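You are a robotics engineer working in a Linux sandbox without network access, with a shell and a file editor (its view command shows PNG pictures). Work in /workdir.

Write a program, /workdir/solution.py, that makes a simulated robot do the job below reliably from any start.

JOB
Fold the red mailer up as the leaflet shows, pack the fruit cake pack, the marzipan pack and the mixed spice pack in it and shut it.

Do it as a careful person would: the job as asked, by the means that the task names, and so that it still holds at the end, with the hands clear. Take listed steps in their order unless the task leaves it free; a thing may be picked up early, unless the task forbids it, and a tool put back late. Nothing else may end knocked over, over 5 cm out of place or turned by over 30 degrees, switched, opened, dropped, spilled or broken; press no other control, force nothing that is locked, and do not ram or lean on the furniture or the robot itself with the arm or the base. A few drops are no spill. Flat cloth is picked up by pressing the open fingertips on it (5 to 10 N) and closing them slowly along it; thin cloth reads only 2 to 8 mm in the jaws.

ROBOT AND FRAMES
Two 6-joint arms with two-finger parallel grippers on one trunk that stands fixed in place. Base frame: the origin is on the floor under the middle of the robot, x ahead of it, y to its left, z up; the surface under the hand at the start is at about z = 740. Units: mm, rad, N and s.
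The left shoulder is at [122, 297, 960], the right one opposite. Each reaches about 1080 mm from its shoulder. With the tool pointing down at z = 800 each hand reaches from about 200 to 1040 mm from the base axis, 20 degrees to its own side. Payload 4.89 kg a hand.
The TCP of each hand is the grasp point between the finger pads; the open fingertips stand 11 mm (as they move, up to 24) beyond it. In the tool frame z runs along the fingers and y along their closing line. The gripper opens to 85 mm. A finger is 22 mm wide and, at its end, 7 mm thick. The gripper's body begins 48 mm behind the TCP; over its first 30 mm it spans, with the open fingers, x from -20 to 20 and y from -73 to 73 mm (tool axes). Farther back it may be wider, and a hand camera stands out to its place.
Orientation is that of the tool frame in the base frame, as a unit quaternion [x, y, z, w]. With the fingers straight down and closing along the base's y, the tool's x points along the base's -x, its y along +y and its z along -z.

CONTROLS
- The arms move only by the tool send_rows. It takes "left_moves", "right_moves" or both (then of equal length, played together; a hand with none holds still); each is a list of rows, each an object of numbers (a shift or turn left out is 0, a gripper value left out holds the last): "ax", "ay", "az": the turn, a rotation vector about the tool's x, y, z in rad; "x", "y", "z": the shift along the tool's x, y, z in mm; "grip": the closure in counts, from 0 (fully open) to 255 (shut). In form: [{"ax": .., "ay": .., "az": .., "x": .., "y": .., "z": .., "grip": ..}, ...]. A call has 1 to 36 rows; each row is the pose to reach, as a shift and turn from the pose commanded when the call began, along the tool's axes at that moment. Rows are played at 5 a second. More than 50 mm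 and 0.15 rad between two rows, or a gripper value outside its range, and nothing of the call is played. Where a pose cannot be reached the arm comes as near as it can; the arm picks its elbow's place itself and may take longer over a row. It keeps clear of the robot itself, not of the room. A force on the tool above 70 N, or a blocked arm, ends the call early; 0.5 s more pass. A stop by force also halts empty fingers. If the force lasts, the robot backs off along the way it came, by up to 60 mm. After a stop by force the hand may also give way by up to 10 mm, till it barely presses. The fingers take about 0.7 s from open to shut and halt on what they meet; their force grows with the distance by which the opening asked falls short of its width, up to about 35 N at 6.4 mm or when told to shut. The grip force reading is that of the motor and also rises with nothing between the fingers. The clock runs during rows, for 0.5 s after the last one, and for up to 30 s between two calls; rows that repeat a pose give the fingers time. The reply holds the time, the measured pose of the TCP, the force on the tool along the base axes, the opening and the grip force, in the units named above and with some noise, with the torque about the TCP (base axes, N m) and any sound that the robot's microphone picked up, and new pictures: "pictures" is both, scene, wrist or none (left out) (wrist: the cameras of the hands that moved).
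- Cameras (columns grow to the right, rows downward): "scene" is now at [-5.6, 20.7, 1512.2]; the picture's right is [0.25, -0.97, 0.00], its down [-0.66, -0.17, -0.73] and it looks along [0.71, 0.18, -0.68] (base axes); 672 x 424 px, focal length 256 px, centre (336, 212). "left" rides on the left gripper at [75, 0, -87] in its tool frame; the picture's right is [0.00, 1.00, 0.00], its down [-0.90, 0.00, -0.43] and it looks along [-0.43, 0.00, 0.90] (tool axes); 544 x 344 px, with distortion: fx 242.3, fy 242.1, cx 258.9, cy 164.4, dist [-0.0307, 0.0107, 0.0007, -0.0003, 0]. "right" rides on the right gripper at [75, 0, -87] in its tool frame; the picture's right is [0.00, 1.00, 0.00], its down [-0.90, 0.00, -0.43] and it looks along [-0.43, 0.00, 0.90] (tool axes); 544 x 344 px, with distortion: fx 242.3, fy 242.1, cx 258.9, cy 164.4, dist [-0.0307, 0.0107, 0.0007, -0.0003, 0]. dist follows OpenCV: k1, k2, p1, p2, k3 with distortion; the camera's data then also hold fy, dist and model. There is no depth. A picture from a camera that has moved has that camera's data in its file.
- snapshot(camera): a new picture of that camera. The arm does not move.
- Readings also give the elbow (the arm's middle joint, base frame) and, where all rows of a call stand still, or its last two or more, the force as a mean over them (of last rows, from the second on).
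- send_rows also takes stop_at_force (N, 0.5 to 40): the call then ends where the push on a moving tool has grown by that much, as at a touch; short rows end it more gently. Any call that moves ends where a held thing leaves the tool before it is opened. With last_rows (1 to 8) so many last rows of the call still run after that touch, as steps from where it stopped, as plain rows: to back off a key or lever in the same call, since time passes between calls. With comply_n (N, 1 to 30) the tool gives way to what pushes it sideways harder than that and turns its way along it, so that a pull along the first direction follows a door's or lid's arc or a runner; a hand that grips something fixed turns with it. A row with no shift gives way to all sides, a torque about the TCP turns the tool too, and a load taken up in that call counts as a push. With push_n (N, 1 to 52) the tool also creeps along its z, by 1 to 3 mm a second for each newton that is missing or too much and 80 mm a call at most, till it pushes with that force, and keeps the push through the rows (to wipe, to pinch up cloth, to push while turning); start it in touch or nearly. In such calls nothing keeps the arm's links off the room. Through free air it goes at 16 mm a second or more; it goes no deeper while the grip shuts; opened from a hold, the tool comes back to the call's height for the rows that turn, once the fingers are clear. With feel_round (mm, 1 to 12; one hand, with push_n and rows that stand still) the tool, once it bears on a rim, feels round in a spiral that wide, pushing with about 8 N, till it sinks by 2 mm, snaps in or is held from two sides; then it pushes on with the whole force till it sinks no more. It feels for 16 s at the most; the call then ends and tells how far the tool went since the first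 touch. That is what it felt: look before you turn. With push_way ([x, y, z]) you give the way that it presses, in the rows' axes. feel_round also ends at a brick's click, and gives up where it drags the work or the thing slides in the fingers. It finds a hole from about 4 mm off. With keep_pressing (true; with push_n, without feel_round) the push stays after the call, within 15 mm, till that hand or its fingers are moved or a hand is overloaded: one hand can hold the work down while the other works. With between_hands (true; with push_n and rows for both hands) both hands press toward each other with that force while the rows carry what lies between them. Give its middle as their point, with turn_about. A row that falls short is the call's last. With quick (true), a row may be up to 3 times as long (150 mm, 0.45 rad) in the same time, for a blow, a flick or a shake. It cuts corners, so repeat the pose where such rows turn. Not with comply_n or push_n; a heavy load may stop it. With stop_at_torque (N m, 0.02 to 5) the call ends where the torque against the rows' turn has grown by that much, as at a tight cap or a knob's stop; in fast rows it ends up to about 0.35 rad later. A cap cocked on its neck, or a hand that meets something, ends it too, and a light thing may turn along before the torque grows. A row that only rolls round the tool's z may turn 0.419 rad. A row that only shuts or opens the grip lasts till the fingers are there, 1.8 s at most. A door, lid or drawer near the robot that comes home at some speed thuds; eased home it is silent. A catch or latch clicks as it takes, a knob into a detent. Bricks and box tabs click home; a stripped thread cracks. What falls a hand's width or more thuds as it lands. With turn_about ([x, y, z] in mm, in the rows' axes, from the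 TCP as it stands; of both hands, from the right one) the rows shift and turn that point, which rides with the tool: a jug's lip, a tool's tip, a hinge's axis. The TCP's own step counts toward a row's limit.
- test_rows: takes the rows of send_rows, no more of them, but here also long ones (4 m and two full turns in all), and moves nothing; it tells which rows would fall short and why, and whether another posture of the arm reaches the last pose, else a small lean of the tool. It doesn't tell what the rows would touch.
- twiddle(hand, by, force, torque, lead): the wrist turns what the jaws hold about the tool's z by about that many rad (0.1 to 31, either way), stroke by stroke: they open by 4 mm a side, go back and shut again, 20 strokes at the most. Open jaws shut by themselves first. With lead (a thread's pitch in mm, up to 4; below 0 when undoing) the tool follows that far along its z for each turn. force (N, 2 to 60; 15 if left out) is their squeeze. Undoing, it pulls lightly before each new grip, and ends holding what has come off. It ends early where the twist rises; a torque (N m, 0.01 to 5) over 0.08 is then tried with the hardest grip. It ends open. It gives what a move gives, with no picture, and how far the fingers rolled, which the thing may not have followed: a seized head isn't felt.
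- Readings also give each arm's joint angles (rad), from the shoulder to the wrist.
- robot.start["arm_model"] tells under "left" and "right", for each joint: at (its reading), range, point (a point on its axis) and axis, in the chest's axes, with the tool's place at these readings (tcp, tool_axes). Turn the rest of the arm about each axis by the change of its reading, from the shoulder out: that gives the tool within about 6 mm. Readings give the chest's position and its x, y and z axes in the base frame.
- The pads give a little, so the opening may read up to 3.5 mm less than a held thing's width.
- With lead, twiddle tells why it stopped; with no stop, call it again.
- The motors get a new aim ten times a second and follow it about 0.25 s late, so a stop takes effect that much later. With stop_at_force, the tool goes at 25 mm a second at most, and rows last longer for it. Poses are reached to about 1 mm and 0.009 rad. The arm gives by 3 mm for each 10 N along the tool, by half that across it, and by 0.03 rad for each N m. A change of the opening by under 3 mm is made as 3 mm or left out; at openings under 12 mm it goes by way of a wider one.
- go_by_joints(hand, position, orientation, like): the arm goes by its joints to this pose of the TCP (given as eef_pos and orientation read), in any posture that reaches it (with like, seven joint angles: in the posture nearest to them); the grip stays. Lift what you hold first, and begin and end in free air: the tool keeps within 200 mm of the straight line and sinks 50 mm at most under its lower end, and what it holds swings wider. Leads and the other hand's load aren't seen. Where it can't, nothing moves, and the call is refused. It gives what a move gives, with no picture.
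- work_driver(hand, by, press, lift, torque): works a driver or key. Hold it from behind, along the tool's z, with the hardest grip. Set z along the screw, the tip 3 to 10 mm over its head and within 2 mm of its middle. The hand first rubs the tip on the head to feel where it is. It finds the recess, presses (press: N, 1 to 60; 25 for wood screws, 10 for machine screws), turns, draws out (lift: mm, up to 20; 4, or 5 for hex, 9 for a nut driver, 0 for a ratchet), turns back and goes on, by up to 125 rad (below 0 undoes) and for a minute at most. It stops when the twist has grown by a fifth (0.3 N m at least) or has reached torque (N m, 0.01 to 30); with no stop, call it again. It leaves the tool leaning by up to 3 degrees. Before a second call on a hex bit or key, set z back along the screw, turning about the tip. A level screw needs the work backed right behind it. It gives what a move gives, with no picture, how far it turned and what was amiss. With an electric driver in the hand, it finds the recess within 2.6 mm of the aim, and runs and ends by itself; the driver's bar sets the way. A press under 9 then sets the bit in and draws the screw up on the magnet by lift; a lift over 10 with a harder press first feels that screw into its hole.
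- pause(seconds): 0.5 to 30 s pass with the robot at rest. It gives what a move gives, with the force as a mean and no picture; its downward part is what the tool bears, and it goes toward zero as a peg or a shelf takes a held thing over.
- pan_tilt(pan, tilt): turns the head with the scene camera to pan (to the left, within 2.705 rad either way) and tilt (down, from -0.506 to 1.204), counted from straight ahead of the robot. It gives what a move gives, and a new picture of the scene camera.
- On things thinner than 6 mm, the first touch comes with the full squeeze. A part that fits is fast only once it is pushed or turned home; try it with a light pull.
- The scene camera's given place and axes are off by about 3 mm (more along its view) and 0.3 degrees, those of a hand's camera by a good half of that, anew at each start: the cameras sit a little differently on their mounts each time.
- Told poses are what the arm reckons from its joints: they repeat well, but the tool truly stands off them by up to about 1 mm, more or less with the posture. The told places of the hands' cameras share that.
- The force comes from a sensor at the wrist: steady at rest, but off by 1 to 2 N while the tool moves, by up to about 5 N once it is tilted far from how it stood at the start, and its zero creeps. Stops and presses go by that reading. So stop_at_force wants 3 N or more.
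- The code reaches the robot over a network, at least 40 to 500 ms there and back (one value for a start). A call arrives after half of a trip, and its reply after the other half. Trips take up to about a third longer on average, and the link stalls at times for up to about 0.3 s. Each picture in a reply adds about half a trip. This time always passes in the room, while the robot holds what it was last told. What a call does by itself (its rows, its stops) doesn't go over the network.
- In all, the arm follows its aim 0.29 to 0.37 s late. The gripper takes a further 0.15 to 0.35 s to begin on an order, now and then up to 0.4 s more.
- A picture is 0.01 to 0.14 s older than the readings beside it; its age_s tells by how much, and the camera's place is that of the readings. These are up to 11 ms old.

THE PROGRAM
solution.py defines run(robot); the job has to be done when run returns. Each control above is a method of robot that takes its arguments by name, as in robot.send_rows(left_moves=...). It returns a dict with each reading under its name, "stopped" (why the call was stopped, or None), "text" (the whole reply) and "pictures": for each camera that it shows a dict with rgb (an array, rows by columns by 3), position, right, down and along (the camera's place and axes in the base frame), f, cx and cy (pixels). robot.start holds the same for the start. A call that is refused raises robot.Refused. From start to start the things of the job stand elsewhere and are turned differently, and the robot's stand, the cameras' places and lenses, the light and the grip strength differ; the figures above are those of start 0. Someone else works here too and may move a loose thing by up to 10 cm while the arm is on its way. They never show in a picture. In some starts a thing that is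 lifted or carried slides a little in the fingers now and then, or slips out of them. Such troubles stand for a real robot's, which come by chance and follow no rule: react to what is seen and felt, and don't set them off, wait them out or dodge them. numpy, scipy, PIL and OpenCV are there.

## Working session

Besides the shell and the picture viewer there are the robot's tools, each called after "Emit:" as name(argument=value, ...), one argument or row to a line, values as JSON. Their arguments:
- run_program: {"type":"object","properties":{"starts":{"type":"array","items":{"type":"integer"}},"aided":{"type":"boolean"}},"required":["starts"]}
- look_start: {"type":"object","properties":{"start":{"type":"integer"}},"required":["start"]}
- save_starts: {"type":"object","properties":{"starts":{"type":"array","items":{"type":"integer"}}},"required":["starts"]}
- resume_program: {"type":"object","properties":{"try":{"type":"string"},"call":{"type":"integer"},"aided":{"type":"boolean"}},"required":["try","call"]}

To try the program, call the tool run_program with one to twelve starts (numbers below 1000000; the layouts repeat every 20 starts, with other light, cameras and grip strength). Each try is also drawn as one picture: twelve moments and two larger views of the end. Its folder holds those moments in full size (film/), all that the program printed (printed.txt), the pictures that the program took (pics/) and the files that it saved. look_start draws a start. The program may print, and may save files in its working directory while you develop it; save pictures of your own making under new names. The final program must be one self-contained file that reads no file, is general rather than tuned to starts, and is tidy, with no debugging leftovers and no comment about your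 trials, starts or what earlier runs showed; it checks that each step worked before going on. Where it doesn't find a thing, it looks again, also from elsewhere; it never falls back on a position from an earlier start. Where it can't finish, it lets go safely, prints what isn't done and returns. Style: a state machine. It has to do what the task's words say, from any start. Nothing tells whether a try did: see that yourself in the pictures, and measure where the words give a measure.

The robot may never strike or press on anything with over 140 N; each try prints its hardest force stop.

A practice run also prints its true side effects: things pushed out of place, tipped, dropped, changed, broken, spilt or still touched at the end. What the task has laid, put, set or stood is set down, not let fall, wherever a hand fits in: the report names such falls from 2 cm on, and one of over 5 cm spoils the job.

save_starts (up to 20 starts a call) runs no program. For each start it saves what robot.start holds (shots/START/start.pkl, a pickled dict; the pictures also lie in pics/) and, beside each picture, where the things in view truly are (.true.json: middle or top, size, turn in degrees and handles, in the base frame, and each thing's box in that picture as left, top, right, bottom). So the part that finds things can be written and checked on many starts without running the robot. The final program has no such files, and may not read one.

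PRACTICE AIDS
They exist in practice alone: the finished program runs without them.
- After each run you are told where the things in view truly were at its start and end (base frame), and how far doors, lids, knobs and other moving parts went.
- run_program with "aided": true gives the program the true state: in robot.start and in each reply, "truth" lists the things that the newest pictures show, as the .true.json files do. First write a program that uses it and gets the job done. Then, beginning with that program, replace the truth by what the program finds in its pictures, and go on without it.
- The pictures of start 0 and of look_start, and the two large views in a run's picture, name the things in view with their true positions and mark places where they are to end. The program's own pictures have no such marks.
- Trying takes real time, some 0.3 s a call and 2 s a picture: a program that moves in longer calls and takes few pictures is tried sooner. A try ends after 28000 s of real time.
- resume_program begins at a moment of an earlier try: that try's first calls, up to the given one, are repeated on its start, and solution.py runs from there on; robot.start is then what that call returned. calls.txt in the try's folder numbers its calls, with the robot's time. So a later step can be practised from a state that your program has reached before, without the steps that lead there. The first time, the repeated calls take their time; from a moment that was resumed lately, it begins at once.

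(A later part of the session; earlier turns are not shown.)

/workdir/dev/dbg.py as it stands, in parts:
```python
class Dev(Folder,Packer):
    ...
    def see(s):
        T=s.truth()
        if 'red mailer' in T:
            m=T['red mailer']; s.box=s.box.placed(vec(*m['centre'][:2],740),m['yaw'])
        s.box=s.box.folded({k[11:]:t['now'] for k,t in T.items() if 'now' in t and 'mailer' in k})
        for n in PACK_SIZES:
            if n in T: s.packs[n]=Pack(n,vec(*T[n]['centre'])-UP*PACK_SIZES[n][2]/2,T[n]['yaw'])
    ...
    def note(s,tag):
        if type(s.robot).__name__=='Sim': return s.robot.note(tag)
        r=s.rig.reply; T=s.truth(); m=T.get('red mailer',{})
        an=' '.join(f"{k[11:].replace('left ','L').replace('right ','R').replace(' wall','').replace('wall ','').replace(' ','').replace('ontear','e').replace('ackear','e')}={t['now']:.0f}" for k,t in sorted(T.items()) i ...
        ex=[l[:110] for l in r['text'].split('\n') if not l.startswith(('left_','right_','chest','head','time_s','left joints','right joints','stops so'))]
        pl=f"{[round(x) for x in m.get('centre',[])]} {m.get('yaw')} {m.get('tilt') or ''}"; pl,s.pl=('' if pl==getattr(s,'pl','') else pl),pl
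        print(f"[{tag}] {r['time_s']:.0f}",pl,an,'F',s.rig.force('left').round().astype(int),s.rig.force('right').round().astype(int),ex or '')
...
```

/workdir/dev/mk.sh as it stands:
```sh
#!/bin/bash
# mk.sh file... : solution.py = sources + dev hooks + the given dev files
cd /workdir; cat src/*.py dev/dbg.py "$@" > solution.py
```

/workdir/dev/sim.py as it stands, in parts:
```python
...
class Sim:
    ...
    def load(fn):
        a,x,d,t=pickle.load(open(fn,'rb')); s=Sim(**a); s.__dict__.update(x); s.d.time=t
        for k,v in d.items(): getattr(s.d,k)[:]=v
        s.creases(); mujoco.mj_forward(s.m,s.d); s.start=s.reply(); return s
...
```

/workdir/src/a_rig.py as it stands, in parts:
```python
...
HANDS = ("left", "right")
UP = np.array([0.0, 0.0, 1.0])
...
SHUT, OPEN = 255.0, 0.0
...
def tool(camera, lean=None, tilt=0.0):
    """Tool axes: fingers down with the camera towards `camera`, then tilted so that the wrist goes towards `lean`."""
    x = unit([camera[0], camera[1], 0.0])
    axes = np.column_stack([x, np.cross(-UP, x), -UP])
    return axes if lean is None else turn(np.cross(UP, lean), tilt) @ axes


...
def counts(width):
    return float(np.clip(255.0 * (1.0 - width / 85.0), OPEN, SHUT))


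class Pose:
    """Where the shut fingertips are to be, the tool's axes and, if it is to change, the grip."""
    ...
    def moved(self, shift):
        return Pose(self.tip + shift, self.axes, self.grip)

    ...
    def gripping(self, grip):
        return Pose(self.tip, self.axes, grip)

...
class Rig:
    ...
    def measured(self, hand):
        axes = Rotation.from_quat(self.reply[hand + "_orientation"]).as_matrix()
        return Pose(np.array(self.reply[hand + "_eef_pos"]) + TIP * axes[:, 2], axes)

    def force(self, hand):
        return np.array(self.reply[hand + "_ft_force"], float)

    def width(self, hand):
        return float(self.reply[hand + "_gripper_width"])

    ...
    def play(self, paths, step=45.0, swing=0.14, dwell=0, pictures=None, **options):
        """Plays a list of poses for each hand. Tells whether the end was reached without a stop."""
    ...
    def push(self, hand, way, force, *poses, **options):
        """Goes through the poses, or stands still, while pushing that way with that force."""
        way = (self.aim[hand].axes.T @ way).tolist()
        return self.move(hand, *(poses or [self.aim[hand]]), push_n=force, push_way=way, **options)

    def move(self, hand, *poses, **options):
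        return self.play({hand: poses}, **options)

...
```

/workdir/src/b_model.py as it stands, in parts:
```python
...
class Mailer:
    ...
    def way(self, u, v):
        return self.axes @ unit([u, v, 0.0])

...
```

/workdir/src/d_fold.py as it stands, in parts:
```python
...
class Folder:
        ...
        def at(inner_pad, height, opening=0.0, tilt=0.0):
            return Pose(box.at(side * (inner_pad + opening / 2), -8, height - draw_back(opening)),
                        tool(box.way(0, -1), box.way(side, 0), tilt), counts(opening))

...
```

Emit:
resume_program(
  try="runs/034_start9",
  call=145,
  aided=true,
)

```text
start 9: the program ran to its end; ended at 378 s after 12 calls; force stops 0; side effects: gift box left back ear is still touched; gift box right inner is still touched; picture: runs/035_start9/film.png
truly, at the start (base frame, mm): red mailer middle [774.0, 333.0, 741.0], turned 180.0 degrees; fruit cake pack middle [796.0, 608.0, 755.0], turned 11.0 degrees; red mailer inside top [774.0, 329.0, 743.0], turned 180.0 degrees; marzipan pack middle [631.0, 66.0, 749.0], turned 81.0 degrees; mixed spice pack middle [733.0, 4.0, 750.0], turned 159.0 degrees; red mailer right front ear middle [658.0, 420.0, 741.0], turned to -0.0 degrees (shut 90.0, open 0.0); red mailer right inner wall middle [587.0, 333.0, 741.0], turned to -0.0 degrees (shut 90.0, open 0.0); red mailer right wall top middle [619.0, 333.0, 741.0], turned to -0.0 degrees (shut 90.0, open 0.0); red mailer right lid wing middle [669.0, 157.0, 741.0], turned to 0.0 degrees (shut 90.0, open 0.0); red mailer right outer wall middle [651.0, 333.0, 741.0], turned to -0.0 degrees (shut 90.0, open 0.0); red mailer tuck flap middle [772.0, 75.0, 741.0], turned to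 -0.0 degrees (shut 90.0, open 0.0); red mailer lid middle [773.0, 158.0, 741.0], turned to -0.0 degrees (shut 90.0, open 0.0); red mailer right back ear middle [657.0, 246.0, 741.0], turned to 0.0 degrees (shut 90.0, open 0.0); red mailer front wall middle [774.0, 420.0, 741.0], turned to 0.0 degrees (shut 90.0, open 0.0)
truly, at the end (base frame, mm): red mailer middle [694.0, 160.0, 741.0], turned -78.0 degrees; red mailer inside top [698.0, 161.0, 743.0], turned -78.0 degrees; marzipan pack middle [650.0, -189.0, 749.0], turned 0.0 degrees; red mailer right outer wall middle [713.0, 69.0, 771.0], turned to 88.9 degrees (shut 90.0, open 0.0); red mailer right inner wall middle [710.0, 84.0, 777.0], turned to 99.2 degrees (shut 90.0, open 0.0); red mailer right wall top middle [713.0, 71.0, 801.0], turned to 59.5 degrees (shut 90.0, open 0.0); red mailer left back ear middle [706.0, 255.0, 768.0], turned to 90.9 degrees (shut 90.0, open 0.0); red mailer right front ear middle [678.0, 65.0, 771.0], turned to 89.8 degrees (shut 90.0, open 0.0); red mailer left outer wall middle [670.0, 270.0, 763.0], turned to 48.6 degrees (shut 90.0, open 0.0); red mailer right back ear middle [744.0, 79.0, 768.0], turned to 89.7 degrees (shut 90.0, open 0.0); red mailer left wall top middle [666.0, 291.0, 788.0], turned to 2.5 degrees (shut 90.0, open 0.0); red mailer left front ear middle [641.0, 239.0, 771.0], turned to 93.8 degrees (shut 90.0, open 0.0); red mailer left inner wall middle [663.0, 302.0, 817.0], turned to 19.7 degrees (shut 90.0, open 0.0); red mailer left lid wing middle [748.0, 278.0, 854.0], turned to 0.0 degrees (shut 90.0, open 0.0); red mailer back wall middle [751.0, 172.0, 771.0], turned to 91.5 degrees (shut 90.0, open 0.0); red mailer front wall middle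 [634.0, 148.0, 770.0], turned to 86.0 degrees (shut 90.0, open 0.0)
truly, parts that move: red mailer right front ear turns from 90 (shut) to 0 (open) degrees: -0 at the start, -0 to 92.4 on the way, 89.8 at the end; red mailer right inner wall turns from 90 (shut) to 0 (open) degrees: -0 at the start, -0 to 115.5 on the way, 99.2 at the end; red mailer right wall top turns from 90 (shut) to 0 (open) degrees: -0 at the start, -0 to 71.5 on the way, 59.5 at the end; red mailer right lid wing turns from 90 (shut) to 0 (open) degrees: 0 at the start, 0 to 0 on the way, 0 at the end; red mailer right outer wall turns from 90 (shut) to 0 (open) degrees: -0 at the start, -0 to 90.6 on the way, 88.9 at the end; red mailer tuck flap turns from 90 (shut) to 0 (open) degrees: -0 at the start, -1.1 to -0 on the way, -1.1 at the end; red mailer lid turns from 90 (shut) to 0 (open) degrees: -0 at the start, -25.1 to -0 on the way, -21.9 at the end; red mailer right back ear turns from 90 (shut) to 0 (open) degrees: 0 at the start, 0 to 92.9 on the way, 89.7 at the end
[0] 363 [694, 160, 742] -78.0  back=92 front=86 Lbe=91 Lfre=94 Linner=20 Louter=49 lid=-22 Rbe=90 Rfre=90 Rinner=111 Router=90 Rtop=69 F [-1  3 14] [ 1 -1  1] 
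[d3 9.6 761.1] 365 [694, 160, 741] -78.0   F [ 0  3 14] [ 0 -3  5] 
[d6 9.6 761.0] 366   F [ 0  3 13] [-1 -4 10] 
[d9 9.6 761.0] 367   F [ 0  1 15] [-4 -5 18] 
[d12 9.6 761.0] 368   F [ 0  1 15] [-5 -6 23] 
[d15 9.6 760.9] 369   F [ 1  2 14] [-7 -4 28] 
[d18 9.6 758.4] 370   F [ 1  1 14] [-6 -5 29] 
[open] 372 [694, 160, 742] -78.0  Ltop=3 Rinner=108 Rtop=65 F [-1  1 15] [ 0  2 -1] 
[low] 373 [694, 160, 741] -78.0   F [-1  1 16] [0 2 2] 
[shut] 375 [694, 160, 742] -78.0  Rinner=116 F [ 0  2 15] [ 0 -2  0] 
[open] 378 [694, 160, 741] -78.0  Rinner=99 Rtop=60 F [-1  1 16] [-1  1  1]
```

```bash
cd /workdir
cat > dev/e20.py <<'E'
def run(robot):
    j=Dev(robot); rig=j.rig; j.see(); j.note('0'); box=j.box
    rig.push('left',-UP,14,keep_pressing=True,dwell=1)
    p=rig.aim['right']; u=(p.tip-box.centre)@box.way(1,0); print(u)
    rig.move('right',p.gripping(counts(14)),dwell=3); j.note(f'open {rig.width("right")}')
    f=box.way(0,-1); q=Pose(box.at(u,25,34),tool(f,f,45))
    rig.move('right',q,step=8,swing=.08); j.note('lean')
    for d in (3,6,9,12,15,18,21,24,27):
        rig.move('right',q.moved(-UP*d)); j.note(f'd{d} {rig.width("right")} {rig.measured("right").tip[2]:.1f}')
        if rig.force('right')[2]>35: break
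    p=rig.aim['right']
    rig.move('right',p.gripping(SHUT),dwell=3); j.note(f'shut {rig.width("right")}')
    rig.play({h:[rig.aim[h]] for h in HANDS},pictures='both')
    rig.move('right',p.gripping(counts(36)),dwell=3); j.note('open')
    rig.move('right',rig.aim['right'].moved(UP*70)); j.note('up')
E
dev/mk.sh dev/e20.py
```

```text
(no output)
```

Emit:
resume_program(
  try="runs/034_start9",
  call=145,
  aided=true,
)

```text
start 9: the program ran to its end; ended at 383 s after 16 calls; force stops 0; side effects: gift box left back ear is still touched; picture: runs/036_start9/film.png
truly, at the start (base frame, mm): red mailer middle [774.0, 333.0, 741.0], turned 180.0 degrees; fruit cake pack middle [796.0, 608.0, 755.0], turned 11.0 degrees; red mailer inside top [774.0, 329.0, 743.0], turned 180.0 degrees; marzipan pack middle [631.0, 66.0, 749.0], turned 81.0 degrees; mixed spice pack middle [733.0, 4.0, 750.0], turned 159.0 degrees; red mailer right front ear middle [658.0, 420.0, 741.0], turned to -0.0 degrees (shut 90.0, open 0.0); red mailer right inner wall middle [587.0, 333.0, 741.0], turned to -0.0 degrees (shut 90.0, open 0.0); red mailer right wall top middle [619.0, 333.0, 741.0], turned to -0.0 degrees (shut 90.0, open 0.0); red mailer right lid wing middle [669.0, 157.0, 741.0], turned to 0.0 degrees (shut 90.0, open 0.0); red mailer right outer wall middle [651.0, 333.0, 741.0], turned to -0.0 degrees (shut 90.0, open 0.0); red mailer tuck flap middle [772.0, 75.0, 741.0], turned to -0.0 degrees (shut 90.0, open 0.0); red mailer lid middle [773.0, 158.0, 741.0], turned to -0.0 degrees (shut 90.0, open 0.0); red mailer right back ear middle [657.0, 246.0, 741.0], turned to 0.0 degrees (shut 90.0, open 0.0); red mailer front wall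 middle [774.0, 420.0, 741.0], turned to 0.0 degrees (shut 90.0, open 0.0)
truly, at the end (base frame, mm): red mailer middle [700.0, 159.0, 741.0], turned -75.0 degrees; red mailer inside top [704.0, 160.0, 743.0], turned -75.0 degrees; marzipan pack middle [650.0, -189.0, 749.0], turned 0.0 degrees; red mailer left back ear middle [707.0, 255.0, 768.0], turned to 88.1 degrees (shut 90.0, open 0.0); red mailer right wall top middle [724.0, 71.0, 802.0], turned to 56.0 degrees (shut 90.0, open 0.0); red mailer left outer wall middle [670.0, 268.0, 763.0], turned to 47.7 degrees (shut 90.0, open 0.0); red mailer left wall top middle [664.0, 288.0, 787.0], turned to 2.5 degrees (shut 90.0, open 0.0); red mailer right inner wall middle [719.0, 90.0, 780.0], turned to 88.3 degrees (shut 90.0, open 0.0); red mailer left front ear middle [643.0, 234.0, 771.0], turned to 93.8 degrees (shut 90.0, open 0.0); red mailer right outer wall middle [724.0, 68.0, 771.0], turned to 89.1 degrees (shut 90.0, open 0.0); red mailer left inner wall middle [661.0, 300.0, 816.0], turned to 19.5 degrees (shut 90.0, open 0.0); red mailer right front ear middle [690.0, 63.0, 771.0], turned to 89.8 degrees (shut 90.0, open 0.0); red mailer right back ear middle [754.0, 80.0, 768.0], turned to 89.8 degrees (shut 90.0, open 0.0); red mailer right lid wing middle [795.0, 79.0, 857.0], turned to 20.2 degrees (shut 90.0, open 0.0); red mailer left lid wing middle [747.0, 279.0, 855.0], turned to 0.0 degrees (shut 90.0, open 0.0); red mailer back wall middle [756.0, 174.0, 771.0], turned to 91.6 degrees (shut 90.0, open 0.0)
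truly, parts that move: red mailer right front ear turns from 90 (shut) to 0 (open) degrees: -0 at the start, -0 to 91.3 on the way, 89.8 at the end; red mailer right inner wall turns from 90 (shut) to 0 (open) degrees: -0 at the start, -0 to 113.7 on the way, 88.3 at the end; red mailer right wall top turns from 90 (shut) to 0 (open) degrees: -0 at the start, -0 to 69.3 on the way, 56 at the end; red mailer right lid wing turns from 90 (shut) to 0 (open) degrees: 0 at the start, 0 to 20.2 on the way, 20.2 at the end; red mailer right outer wall turns from 90 (shut) to 0 (open) degrees: -0 at the start, -0 to 90.5 on the way, 89.1 at the end; red mailer tuck flap turns from 90 (shut) to 0 (open) degrees: -0 at the start, -0 to -0 on the way, -0 at the end; red mailer lid turns from 90 (shut) to 0 (open) degrees: -0 at the start, -21.9 to -0 on the way, -21.8 at the end; red mailer right back ear turns from 90 (shut) to 0 (open) degrees: 0 at the start, 0 to 89.8 on the way, 89.8 at the end
[0] 363 [694, 160, 742] -78.0  back=92 front=86 Lbe=91 Lfre=94 Linner=20 Louter=49 Ltop=3 lid=-22 Rfre=90 Rinner=111 Router=90 Rtop=69 F [-1  3 14] [ 1 -1  1] 
90.78805330128813
[open 14.7] 366  Rinner=108 Rtop=67 F [-1  2 14] [0 2 0] 
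[lean] 369 [700, 158, 741] -75.0  Lbe=88 Rtop=61 F [ 0  2 13] [-3  0  3] 
[d3 15.4 773.6] 370   F [ 0  2 13] [-2  1  5] 
[d6 15.7 770.5] 371   F [ 0  3 13] [1 0 5] 
[d9 15.7 767.5] 372  Rtop=63 F [ 0  3 14] [0 0 6] 
[d12 15.7 766.4] 372  Rinner=109 F [ 0  2 13] [-2 -2 10] 
[d15 15.7 766.3] 373   F [ 1  3 13] [-3 -2 15] 
[d18 15.4 760.7] 374  Rfre=91 F [ 1  1 15] [-1 -4  9] 
[d21 15.4 760.6] 375   F [ 0  3 13] [-3 -4 16] 
[d24 15.7 760.3] 376  Rtop=65 F [ 0  3 13] [-3 -4 20] 
[d27 15.7 759.9] 377   F [ 0  3 14] [-3 -5 25] 
[shut 10.2] 379 [700, 159, 741] -75.0  Rinner=114 Rtop=66 F [-1  4 15] [ 0 -9 25] 
[open] 382  Rbe=90 Rinner=95 Rlidwing=20 Rtop=69 F [ 0  4 14] [ 0 -8 26] 
[up] 383  Rinner=88 Rtop=56 F [-2  3 15] [-1  2  2]
```

```bash
cd /workdir; ls runs/036_start9/pics runs/036_start9/film; python - <<'E'
import json,glob
seen={}
for f in sorted(glob.glob('/workdir/shots/*/pics/*.true.json')):
    d=json.load(open(f))
    for t in (d if isinstance(d,list) else d.get('things',d)):
        if t['name'] not in seen: seen[t['name']]=t
for k,t in seen.items(): print({a:b for a,b in t.items() if a!='box'})
E
```

```text
runs/036_start9/film:
00_362s.png
01_362s.png
02_362s.png
03_380s.png
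04_380s.png
05_380s.png
06_380s.png
07_380s.png
08_380s.png
09_383s.png
10_383s.png
11_383s.png

runs/036_start9/pics:
204_left.json
204_left.png
204_right.json
204_right.png
204_scene.json
204_scene.png
{'name': 'red mailer', 'centre': [795.0, 277.0, 741.0], 'size': [186.0, 118.0, 3.0], 'yaw': -21.0, 'tilt': 0, 'foot_top_z': [740.0, 743.0]}
{'name': 'fruit cake pack', 'centre': [1062.0, 586.0, 755.0], 'size': [96.0, 44.0, 30.0], 'yaw': -169.0, 'tilt': 0, 'foot_top_z': [740.0, 770.0]}
{'name': 'red mailer inside', 'top': [796.0, 281.0, 743.0], 'size': [142.0, 91.0], 'yaw': -21.0}
{'name': 'marzipan pack', 'centre': [595.0, 86.0, 749.0], 'size': [72.0, 34.0, 18.0], 'yaw': -151.0, 'tilt': 0, 'foot_top_z': [740.0, 758.0]}
{'name': 'mixed spice pack', 'centre': [807.0, 27.0, 750.0], 'size': [56.0, 36.0, 20.0], 'yaw': -136.0, 'tilt': 0, 'foot_top_z': [740.0, 760.0]}
{'name': 'red mailer left lid wing', 'centre': [760.0, 478.0, 741.0], 'handles': [[747.0, 497.0, 741.0]], 'moves': 'turns', 'axis': [0.36, 0.93, 0.0], 'pivot': [779.0, 468.0, 741.0], 'now': 0.0, 'shut_open': [90.0, 0.0]}
{'name': 'red mailer left back ear', 'centre': [717.0, 400.0, 741.0], 'handles': [[696.0, 403.0, 741.0]], 'moves': 'turns', 'axis': [0.36, 0.93, 0.0], 'pivot': [742.0, 392.0, 741.0], 'now': 0.0, 'shut_open': [90.0, 0.0]}
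{'name': 'red mailer left inner wall', 'centre': [620.0, 344.0, 741.0], 'handles': [[601.0, 351.0, 741.0]], 'moves': 'turns', 'axis': [0.36, 0.93, 0.0], 'pivot': [647.0, 333.0, 741.0], 'now': -0.0, 'shut_open': [90.0, 0.0]}
{'name': 'red mailer left wall top', 'centre': [650.0, 332.0, 741.0], 'moves': 'turns', 'axis': [0.36, 0.93, 0.0], 'pivot': [653.0, 331.0, 741.0], 'now': -0.0, 'shut_open': [90.0, 0.0]}
{'name': 'red mailer left outer wall', 'centre': [680.0, 321.0, 741.0], 'moves': 'turns', 'axis': [0.36, 0.93, 0.0], 'pivot': [707.0, 310.0, 741.0], 'now': -0.0, 'shut_open': [90.0, 0.0]}
{'name': 'red mailer lid', 'centre': [857.0, 440.0, 741.0], 'moves': 'turns', 'axis': [0.93, -0.36, 0.0], 'pivot': [836.0, 387.0, 741.0], 'now': -0.0, 'shut_open': [90.0, 0.0]}
{'name': 'red mailer back wall', 'centre': [826.0, 360.0, 741.0], 'moves': 'turns', 'axis': [0.93, -0.36, 0.0], 'pivot': [816.0, 332.0, 741.0], 'now': -0.0, 'shut_open': [90.0, 0.0]}
{'name': 'red mailer tuck flap', 'centre': [886.0, 518.0, 741.0], 'handles': [[892.0, 534.0, 741.0]], 'moves': 'turns', 'axis': [0.93, -0.36, 0.0], 'pivot': [877.0, 494.0, 741.0], 'now': -0.0, 'shut_open': [90.0, 0.0]}
{'name': 'red mailer left front ear', 'centre': [655.0, 237.0, 741.0], 'handles': [[637.0, 249.0, 741.0]], 'moves': 'turns', 'axis': [0.36, 0.93, 0.0], 'pivot': [679.0, 226.0, 741.0], 'now': -0.0, 'shut_open': [90.0, 0.0]}
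{'name': 'red mailer front wall', 'centre': [781.0, 255.0, 741.0], 'moves': 'turns', 'axis': [-0.86, 0.5, 0.0], 'pivot': [796.0, 280.0, 741.0], 'now': 0.0, 'shut_open': [90.0, 0.0]}
{'name': 'red mailer right inner wall', 'centre': [711.0, 196.0, 741.0], 'handles': [[708.0, 176.0, 741.0]], 'moves': 'turns', 'axis': [-0.99, 0.13, 0.0], 'pivot': [714.0, 225.0, 741.0], 'now': 0.0, 'shut_open': [90.0, 0.0]}
{'name': 'red mailer right wall top', 'centre': [715.0, 228.0, 741.0], 'moves': 'turns', 'axis': [-0.99, 0.13, 0.0], 'pivot': [715.0, 231.0, 741.0], 'now': 0.0, 'shut_open': [90.0, 0.0]}
{'name': 'red mailer right front ear', 'centre': [634.0, 277.0, 741.0], 'handles': [[635.0, 256.0, 741.0]], 'moves': 'turns', 'axis': [-0.99, 0.13, 0.0], 'pivot': [635.0, 303.0, 741.0], 'now': -0.0, 'shut_open': [90.0, 0.0]}
{'name': 'red mailer right outer wall', 'centre': [719.0, 260.0, 741.0], 'moves': 'turns', 'axis': [-0.99, 0.13, 0.0], 'pivot': [723.0, 289.0, 741.0], 'now': -0.0, 'shut_open': [90.0, 0.0]}
{'name': 'red mailer right back ear', 'centre': [806.0, 255.0, 741.0], 'handles': [[799.0, 235.0, 741.0]], 'moves': 'turns', 'axis': [-0.99, 0.13, 0.0], 'pivot': [811.0, 281.0, 741.0], 'now': 0.0, 'shut_open': [90.0, 0.0]}
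{'name': 'red mailer right lid wing', 'centre': [747.0, 346.0, 741.0], 'handles': [[739.0, 368.0, 741.0]], 'moves': 'turns', 'axis': [0.98, -0.19, 0.0], 'pivot': [746.0, 325.0, 741.0], 'now': 0.0, 'shut_open': [90.0, 0.0]}
```

```bash
cd /workdir; ls; ls runs | tail -5; wc -l src/*.py dev/*.py
```

```text
__pycache__
dev
m_scene.png
pics
runs
shots
solution.py
src
start0
v1.png
v2.png
032_start9
033_start9
034_start9
035_start9
036_start9
  234 src/a_rig.py
   97 src/b_model.py
  267 src/d_fold.py
   42 src/e_pack.py
   33 dev/aid.py
   82 dev/base.py
   30 dev/dbg.py
   16 dev/e1.py
   10 dev/e10.py
   10 dev/e11.py
    7 dev/e12.py
   15 dev/e13.py
   15 dev/e14.py
   15 dev/e15.py
    9 dev/e16.py
   12 dev/e17.py
   15 dev/e18.py
    8 dev/e19.py
   17 dev/e2.py
   15 dev/e20.py
   11 dev/e3.py
   18 dev/e4.py
   24 dev/e5.py
   23 dev/e6.py
   21 dev/e7.py
   23 dev/e8.py
   25 dev/e9.py
   25 dev/kin.py
    3 dev/loc.py
   11 dev/mont.py
   12 dev/plans.py
  219 dev/sim.py
   15 dev/t0.py
   11 dev/t1.py
   11 dev/t2.py
    9 dev/t3.py
    6 dev/t4.py
    7 dev/t5.py
   24 dev/vis.py
   64 dev/w1.py
 1511 total
```

```bash
cd /workdir; cat src/a_rig.py src/b_model.py
```

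```text
import cv2
import numpy as np
from scipy.spatial.transform import Rotation

HANDS = ("left", "right")
UP = np.array([0.0, 0.0, 1.0])
TIP = 23.5      # the shut fingertips stand this far beyond the TCP
FACE = 11.0     # half the width of a finger
BACK = 7.0      # thickness of a fingertip
SHUT, OPEN = 255.0, 0.0


class Trouble(Exception):
    """A step did not work and cannot be put right."""


def vec(*parts):
    return np.array(parts, float)


def unit(v):
    v = np.asarray(v, float)
    return v / np.linalg.norm(v)


def wrap(angle, period=360.0):
    return (angle + period / 2) % period - period / 2


def heading(angle):
    return vec(np.cos(np.radians(angle)), np.sin(np.radians(angle)), 0.0)


def bearing(v):
    return float(np.degrees(np.arctan2(v[1], v[0])))


def turn(axis, angle):
    x, y, z = unit(axis)
    cross = np.array([[0.0, -z, y], [z, 0.0, -x], [-y, x, 0.0]])
    return np.eye(3) + np.sin(np.radians(angle)) * cross + (1.0 - np.cos(np.radians(angle))) * cross @ cross


def turn_between(first, second):
    return Rotation.from_matrix(first.T @ second).as_rotvec()


def tool(camera, lean=None, tilt=0.0):
    """Tool axes: fingers down with the camera towards `camera`, then tilted so that the wrist goes towards `lean`."""
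    x = unit([camera[0], camera[1], 0.0])
    axes = np.column_stack([x, np.cross(-UP, x), -UP])
    return axes if lean is None else turn(np.cross(UP, lean), tilt) @ axes


def other(hand):
    return "right" if hand == "left" else "left"


def side_of(hand):
    return 1.0 if hand == "right" else -1.0


def counts(width):
    return float(np.clip(255.0 * (1.0 - width / 85.0), OPEN, SHUT))


class Pose:
    """Where the shut fingertips are to be, the tool's axes and, if it is to change, the grip."""

    def __init__(self, tip, axes, grip=None):
        self.tip, self.axes, self.grip = np.array(tip, float), axes, grip

    @property
    def tcp(self):
        return self.tip - TIP * self.axes[:, 2]

    def moved(self, shift):
        return Pose(self.tip + shift, self.axes, self.grip)

    def backed(self, distance):
        return self.moved(-distance * self.axes[:, 2])

    def gripping(self, grip):
        return Pose(self.tip, self.axes, grip)

    def turned(self, point, axis, angle):
        rotation = turn(axis, angle)
        return Pose(point + rotation @ (self.tip - point), rotation @ self.axes, self.grip)

    def towards(self, goal, share):
        swing = Rotation.from_rotvec(turn_between(self.axes, goal.axes) * share).as_matrix()
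        return Pose(self.tip + (goal.tip - self.tip) * share, self.axes @ swing, goal.grip)


class Arm:
    """Joint model of one arm, used to tell what it can reach."""

    def __init__(self, model, chest):
        joints = [i for i, (low, high) in enumerate(model["range"]) if high > low]
        self.joints = joints
        self.zero = np.array(model["at"])[joints]
        self.limits = np.array(model["range"])[joints]
        self.points = np.array(model["point"])[joints] + chest
        self.spins = np.array([unit(model["axis"][i]) for i in joints])
        self.tcp = np.array(model["tcp"]) + chest
        self.axes = Rotation.from_matrix(np.array(model["tool_axes"]).T).as_matrix()
        self.foot = self.points[0] * vec(1, 1, 0)

    def forward(self, angles):
        rotation, shift, points, spins = np.eye(3), np.zeros(3), [], []
        steps = Rotation.from_rotvec(self.spins * (angles - self.zero)[:, None]).as_matrix()
        for point, spin, step in zip(self.points, self.spins, steps):
            points.append(rotation @ point + shift)
            spins.append(rotation @ spin)
            shift = shift + rotation @ (point - step @ point)
            rotation = rotation @ step
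        return rotation @ self.tcp + shift, rotation @ self.axes, np.array(points), np.array(spins)

    def solve(self, pose):
        """Joint angles for a pose, or None if there are none."""
        angles = self.zero.copy()
        limits = self.limits.copy()
        limits[-1] = (-9.0, 9.0)
        for _ in range(40):
            tcp, axes, points, spins = self.forward(angles)
            error = np.r_[pose.tcp - tcp, 300 * Rotation.from_matrix(pose.axes @ axes.T).as_rotvec()]
            if np.linalg.norm(error) < 0.3:
                angles[-1] = wrap(angles[-1], 2 * np.pi)
                return angles
            jacobian = np.vstack([np.cross(spins, tcp - points).T, 300 * spins.T])
            step = jacobian.T @ np.linalg.solve(jacobian @ jacobian.T + 25 * np.eye(6), error)
            angles = np.clip(angles + step * min(1.0, 0.4 / np.abs(step).max()), *limits.T)
        return None

    def reaches(self, pose, bend=0.3):
        angles = self.solve(pose)
        return angles is not None and angles[2] > bend and abs(angles[-1]) < self.limits[-1, 1] - 0.12


class Rig:
    """Moves the hands through poses given in the base frame."""

    def __init__(self, robot):
        self.robot = robot
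        self.reply = robot.start
        chest = np.array(robot.start["chest position"], float)
        self.arm = {hand: Arm(robot.start["arm_model"][hand], chest) for hand in HANDS}
        self.aim = {hand: self.measured(hand) for hand in HANDS}

    def measured(self, hand):
        axes = Rotation.from_quat(self.reply[hand + "_orientation"]).as_matrix()
        return Pose(np.array(self.reply[hand + "_eef_pos"]) + TIP * axes[:, 2], axes)

    def force(self, hand):
        return np.array(self.reply[hand + "_ft_force"], float)

    def width(self, hand):
        return float(self.reply[hand + "_gripper_width"])

    def trim(self, hand):
        """Corrects the record of the commanded pose of a hand that is at rest in free air."""
        aim, now = self.aim[hand], self.measured(hand)
        self.aim[hand] = Pose(now.tip if np.linalg.norm(now.tip - aim.tip) > 1.5 else aim.tip,
                              now.axes if np.linalg.norm(turn_between(aim.axes, now.axes)) > 0.007 else aim.axes)

    def _row(self, hand, pose):
        start = self.aim[hand]
        values = np.r_[start.axes.T @ (pose.tcp - start.tcp), turn_between(start.axes, pose.axes)]
        row = {name: float(value) for name, value in zip(("x", "y", "z", "ax", "ay", "az"), values)}
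        if pose.grip is not None:
            row["grip"] = pose.grip
        return row

    def _rows(self, paths, step, swing):
        rows = []
        now = {hand: self.aim[hand] for hand in paths}
        for index in range(max(len(path) for path in paths.values())):
            goal = {hand: path[min(index, len(path) - 1)] for hand, path in paths.items()}
            count = max(max(np.linalg.norm(goal[hand].tip - now[hand].tip) / step,
                            np.linalg.norm(turn_between(now[hand].axes, goal[hand].axes)) / swing)
                        for hand in paths)
            count = max(1, int(np.ceil(count - 1e-6)))
            rows += [{hand: now[hand].towards(goal[hand], k / count) for hand in paths} for k in range(1, count + 1)]
            now = goal
        return rows

    def play(self, paths, step=45.0, swing=0.14, dwell=0, pictures=None, **options):
        """Plays a list of poses for each hand. Tells whether the end was reached without a stop."""
        rows = self._rows(paths, step, swing)
        rows += rows[-1:] * dwell
        while rows:
            count = 0
            while count < min(36, len(rows)) and all(
                    np.linalg.norm(turn_between(self.aim[hand].axes, rows[count][hand].axes)) < 2.8 for hand in paths):
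                count += 1
            part, rows = rows[:count], rows[count:]
            call = {hand + "_moves": [self._row(hand, row[hand]) for row in part] for hand in paths}
            if pictures and not rows:
                call["pictures"] = pictures
            self.reply = self.robot.send_rows(**call, **options)
            if self.reply["stopped"] or "out of reach" in self.reply["text"]:
                self.aim = {hand: self.measured(hand) for hand in HANDS}
                return False
            for hand in paths:
                last = part[-1][hand]
                self.aim[hand] = Pose(self.measured(hand).tip if "push_n" in options else last.tip, last.axes)
        return True

    def push(self, hand, way, force, *poses, **options):
        """Goes through the poses, or stands still, while pushing that way with that force."""
        way = (self.aim[hand].axes.T @ way).tolist()
        return self.move(hand, *(poses or [self.aim[hand]]), push_n=force, push_way=way, **options)

    def move(self, hand, *poses, **options):
        return self.play({hand: poses}, **options)

    def reach(self, hand, *poses, **options):
        """Goes through poses that end in free air."""
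        arrived = self.move(hand, *poses, **options)
        self.trim(hand)
        return arrived

    def route(self, hand, goal, height):
        """Poses that lead over that height to the goal, rolling the way that the wrist allows."""
        arm, now = self.arm[hand], self.aim[hand]
        first, last = (pose.moved(UP * max(0.0, height - pose.tip[2])) for pose in (now, goal))
        path = [first.gripping(goal.grip), last, goal]
        ends = [arm.solve(pose) for pose in (first, last)]
        if all(angles is not None for angles in ends) and abs(ends[0][-1] - ends[1][-1]) > 2.0:
            path.insert(1, Pose((first.tip + last.tip) / 2, arm.forward(np.mean(ends, axis=0))[1]))
        return path

    def wait(self, seconds):
        self.reply = self.robot.pause(seconds=seconds)


def mirrored(outline):
    return outline + [(-u, v) for u, v in outline[::-1]]


def blank_panels():
    """The flat mailer: for each panel its parent, a point on its crease, the crease's axis and its outline.

    u runs along the front wall to the right, v from the middle of the base towards the lid.
    """
    panels = {
        "base": (None, (0, 0), (1, 0), mirrored([(93.4, -58.9), (93.4, 58.9)])),
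        "front wall": ("base", (0, -58.9), (-1, 0), mirrored([(90, -116.2), (90, -58.9)])),
        "back wall": ("base", (0, 58.9), (1, 0), mirrored([(90, 58.9), (90, 117)])),
        "lid": ("back wall", (0, 117), (1, 0), mirrored([(82, 117), (82, 231.6)])),
        "tuck flap": ("lid", (0, 231.6), (1, 0), mirrored([(76, 231.6), (76, 268), (71, 279), (60, 283.5)])),
    }
    right_half = {
        "front ear": ("front wall", [(90, -62), (143.5, -62), (143.5, -98.5), (119, -112), (90, -114.2)]),
        "back ear": ("back wall", [(90, 62), (143.5, 62), (143.5, 99), (119, 112.5), (90, 115)]),
        "outer wall": ("base", [(93.4, -60), (151.5, -60), (151.5, 60), (93.4, 60)]),
        "wall top": ("outer wall", [(151.5, -56), (158.2, -56), (158.2, 56), (151.5, 56)]),
        "inner wall": ("wall top", [(158.2, -55.7), (212.7, -53), (212.7, 53), (158.2, 55.7)]),
        "lid wing": ("lid", [(82, 120), (94, 124), (108, 136), (120, 152), (129.5, 168), (129.5, 208), (82, 225)]),
    }
    for side, sign in (("right ", 1), ("left ", -1)):
        for name, (parent, outline) in right_half.items():
            panels[side + name] = (side + parent if parent in right_half else parent,
                                   (sign * outline[0][0], 0), (0, -sign), [(sign * u, v) for u, v in outline])
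    return panels


PANELS = blank_panels()
CARD = 3.0
HALF_LENGTH, HALF_WIDTH, WALL_HEIGHT = 93.4, 58.9, 58.1


class Mailer:
    """The mailer's place on the table and how far each crease is folded, in degrees."""

    def __init__(self, centre, yaw, folds=None):
        self.centre, self.yaw = np.array(centre, float), yaw
        self.folds = dict.fromkeys(PANELS, 0.0) | (folds or {})
        self.axes = turn(UP, yaw)

    def placed(self, centre, yaw):
        return Mailer(centre, yaw, self.folds)

    def folded(self, folds):
        return Mailer(self.centre, self.yaw, self.folds | folds)

    def at(self, u, v, height=0.0):
        return self.centre + self.axes @ vec(u, v, height)

    def way(self, u, v):
        return self.axes @ unit([u, v, 0.0])

    def frame(self, name):
        """Rotation and shift that take a panel from the flat blank to its place."""
        parent, point, axis, _ = PANELS[name]
        if parent is None:
            return self.axes, self.centre + UP * CARD / 2
        rotation, shift = self.frame(parent)
        point, fold = vec(*point, 0.0), turn([*axis, 0.0], self.folds[name])
        return rotation @ fold, shift + rotation @ (point - fold @ point)

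    def point(self, name, u, v):
        rotation, shift = self.frame(name)
        return shift + rotation @ vec(u, v, 0.0)

    def outline(self, name):
        rotation, shift = self.frame(name)
        return np.array(PANELS[name][3]) @ rotation[:, :2].T + shift

    def touching(self, name, u, v, axes, gap=0.0):
        """Pose in which the shut fingertips touch the outside of a panel at that point of the blank."""
        outside = -self.frame(name)[0][:, 2]
        reach = FACE * abs(axes[:, 0] @ outside) + BACK * abs(axes[:, 1] @ outside)
        return Pose(self.point(name, u, v) + outside * (CARD / 2 + reach + gap), axes)


CAKE, MARZIPAN, SPICE = "fruit cake pack", "marzipan pack", "mixed spice pack"
PACK_SIZES = {CAKE: (96.0, 44.0, 30.0), MARZIPAN: (72.0, 34.0, 18.0), SPICE: (56.0, 36.0, 20.0)}


class Pack:
    """A pack, with the middle of its underside and the bearing of its length."""

    def __init__(self, name, foot, yaw):
        self.name, self.foot, self.yaw = name, np.array(foot, float), yaw
        self.size = PACK_SIZES[name]
        self.radius = np.hypot(*self.size[:2]) / 2

    def corners(self):
        signs = np.array([(u, v, w) for w in (0, 1) for u, v in ((1, 1), (1, -1), (-1, -1), (-1, 1))])
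        return self.foot + (signs * self.size * vec(0.5, 0.5, 1.0)) @ turn(UP, self.yaw).T
```

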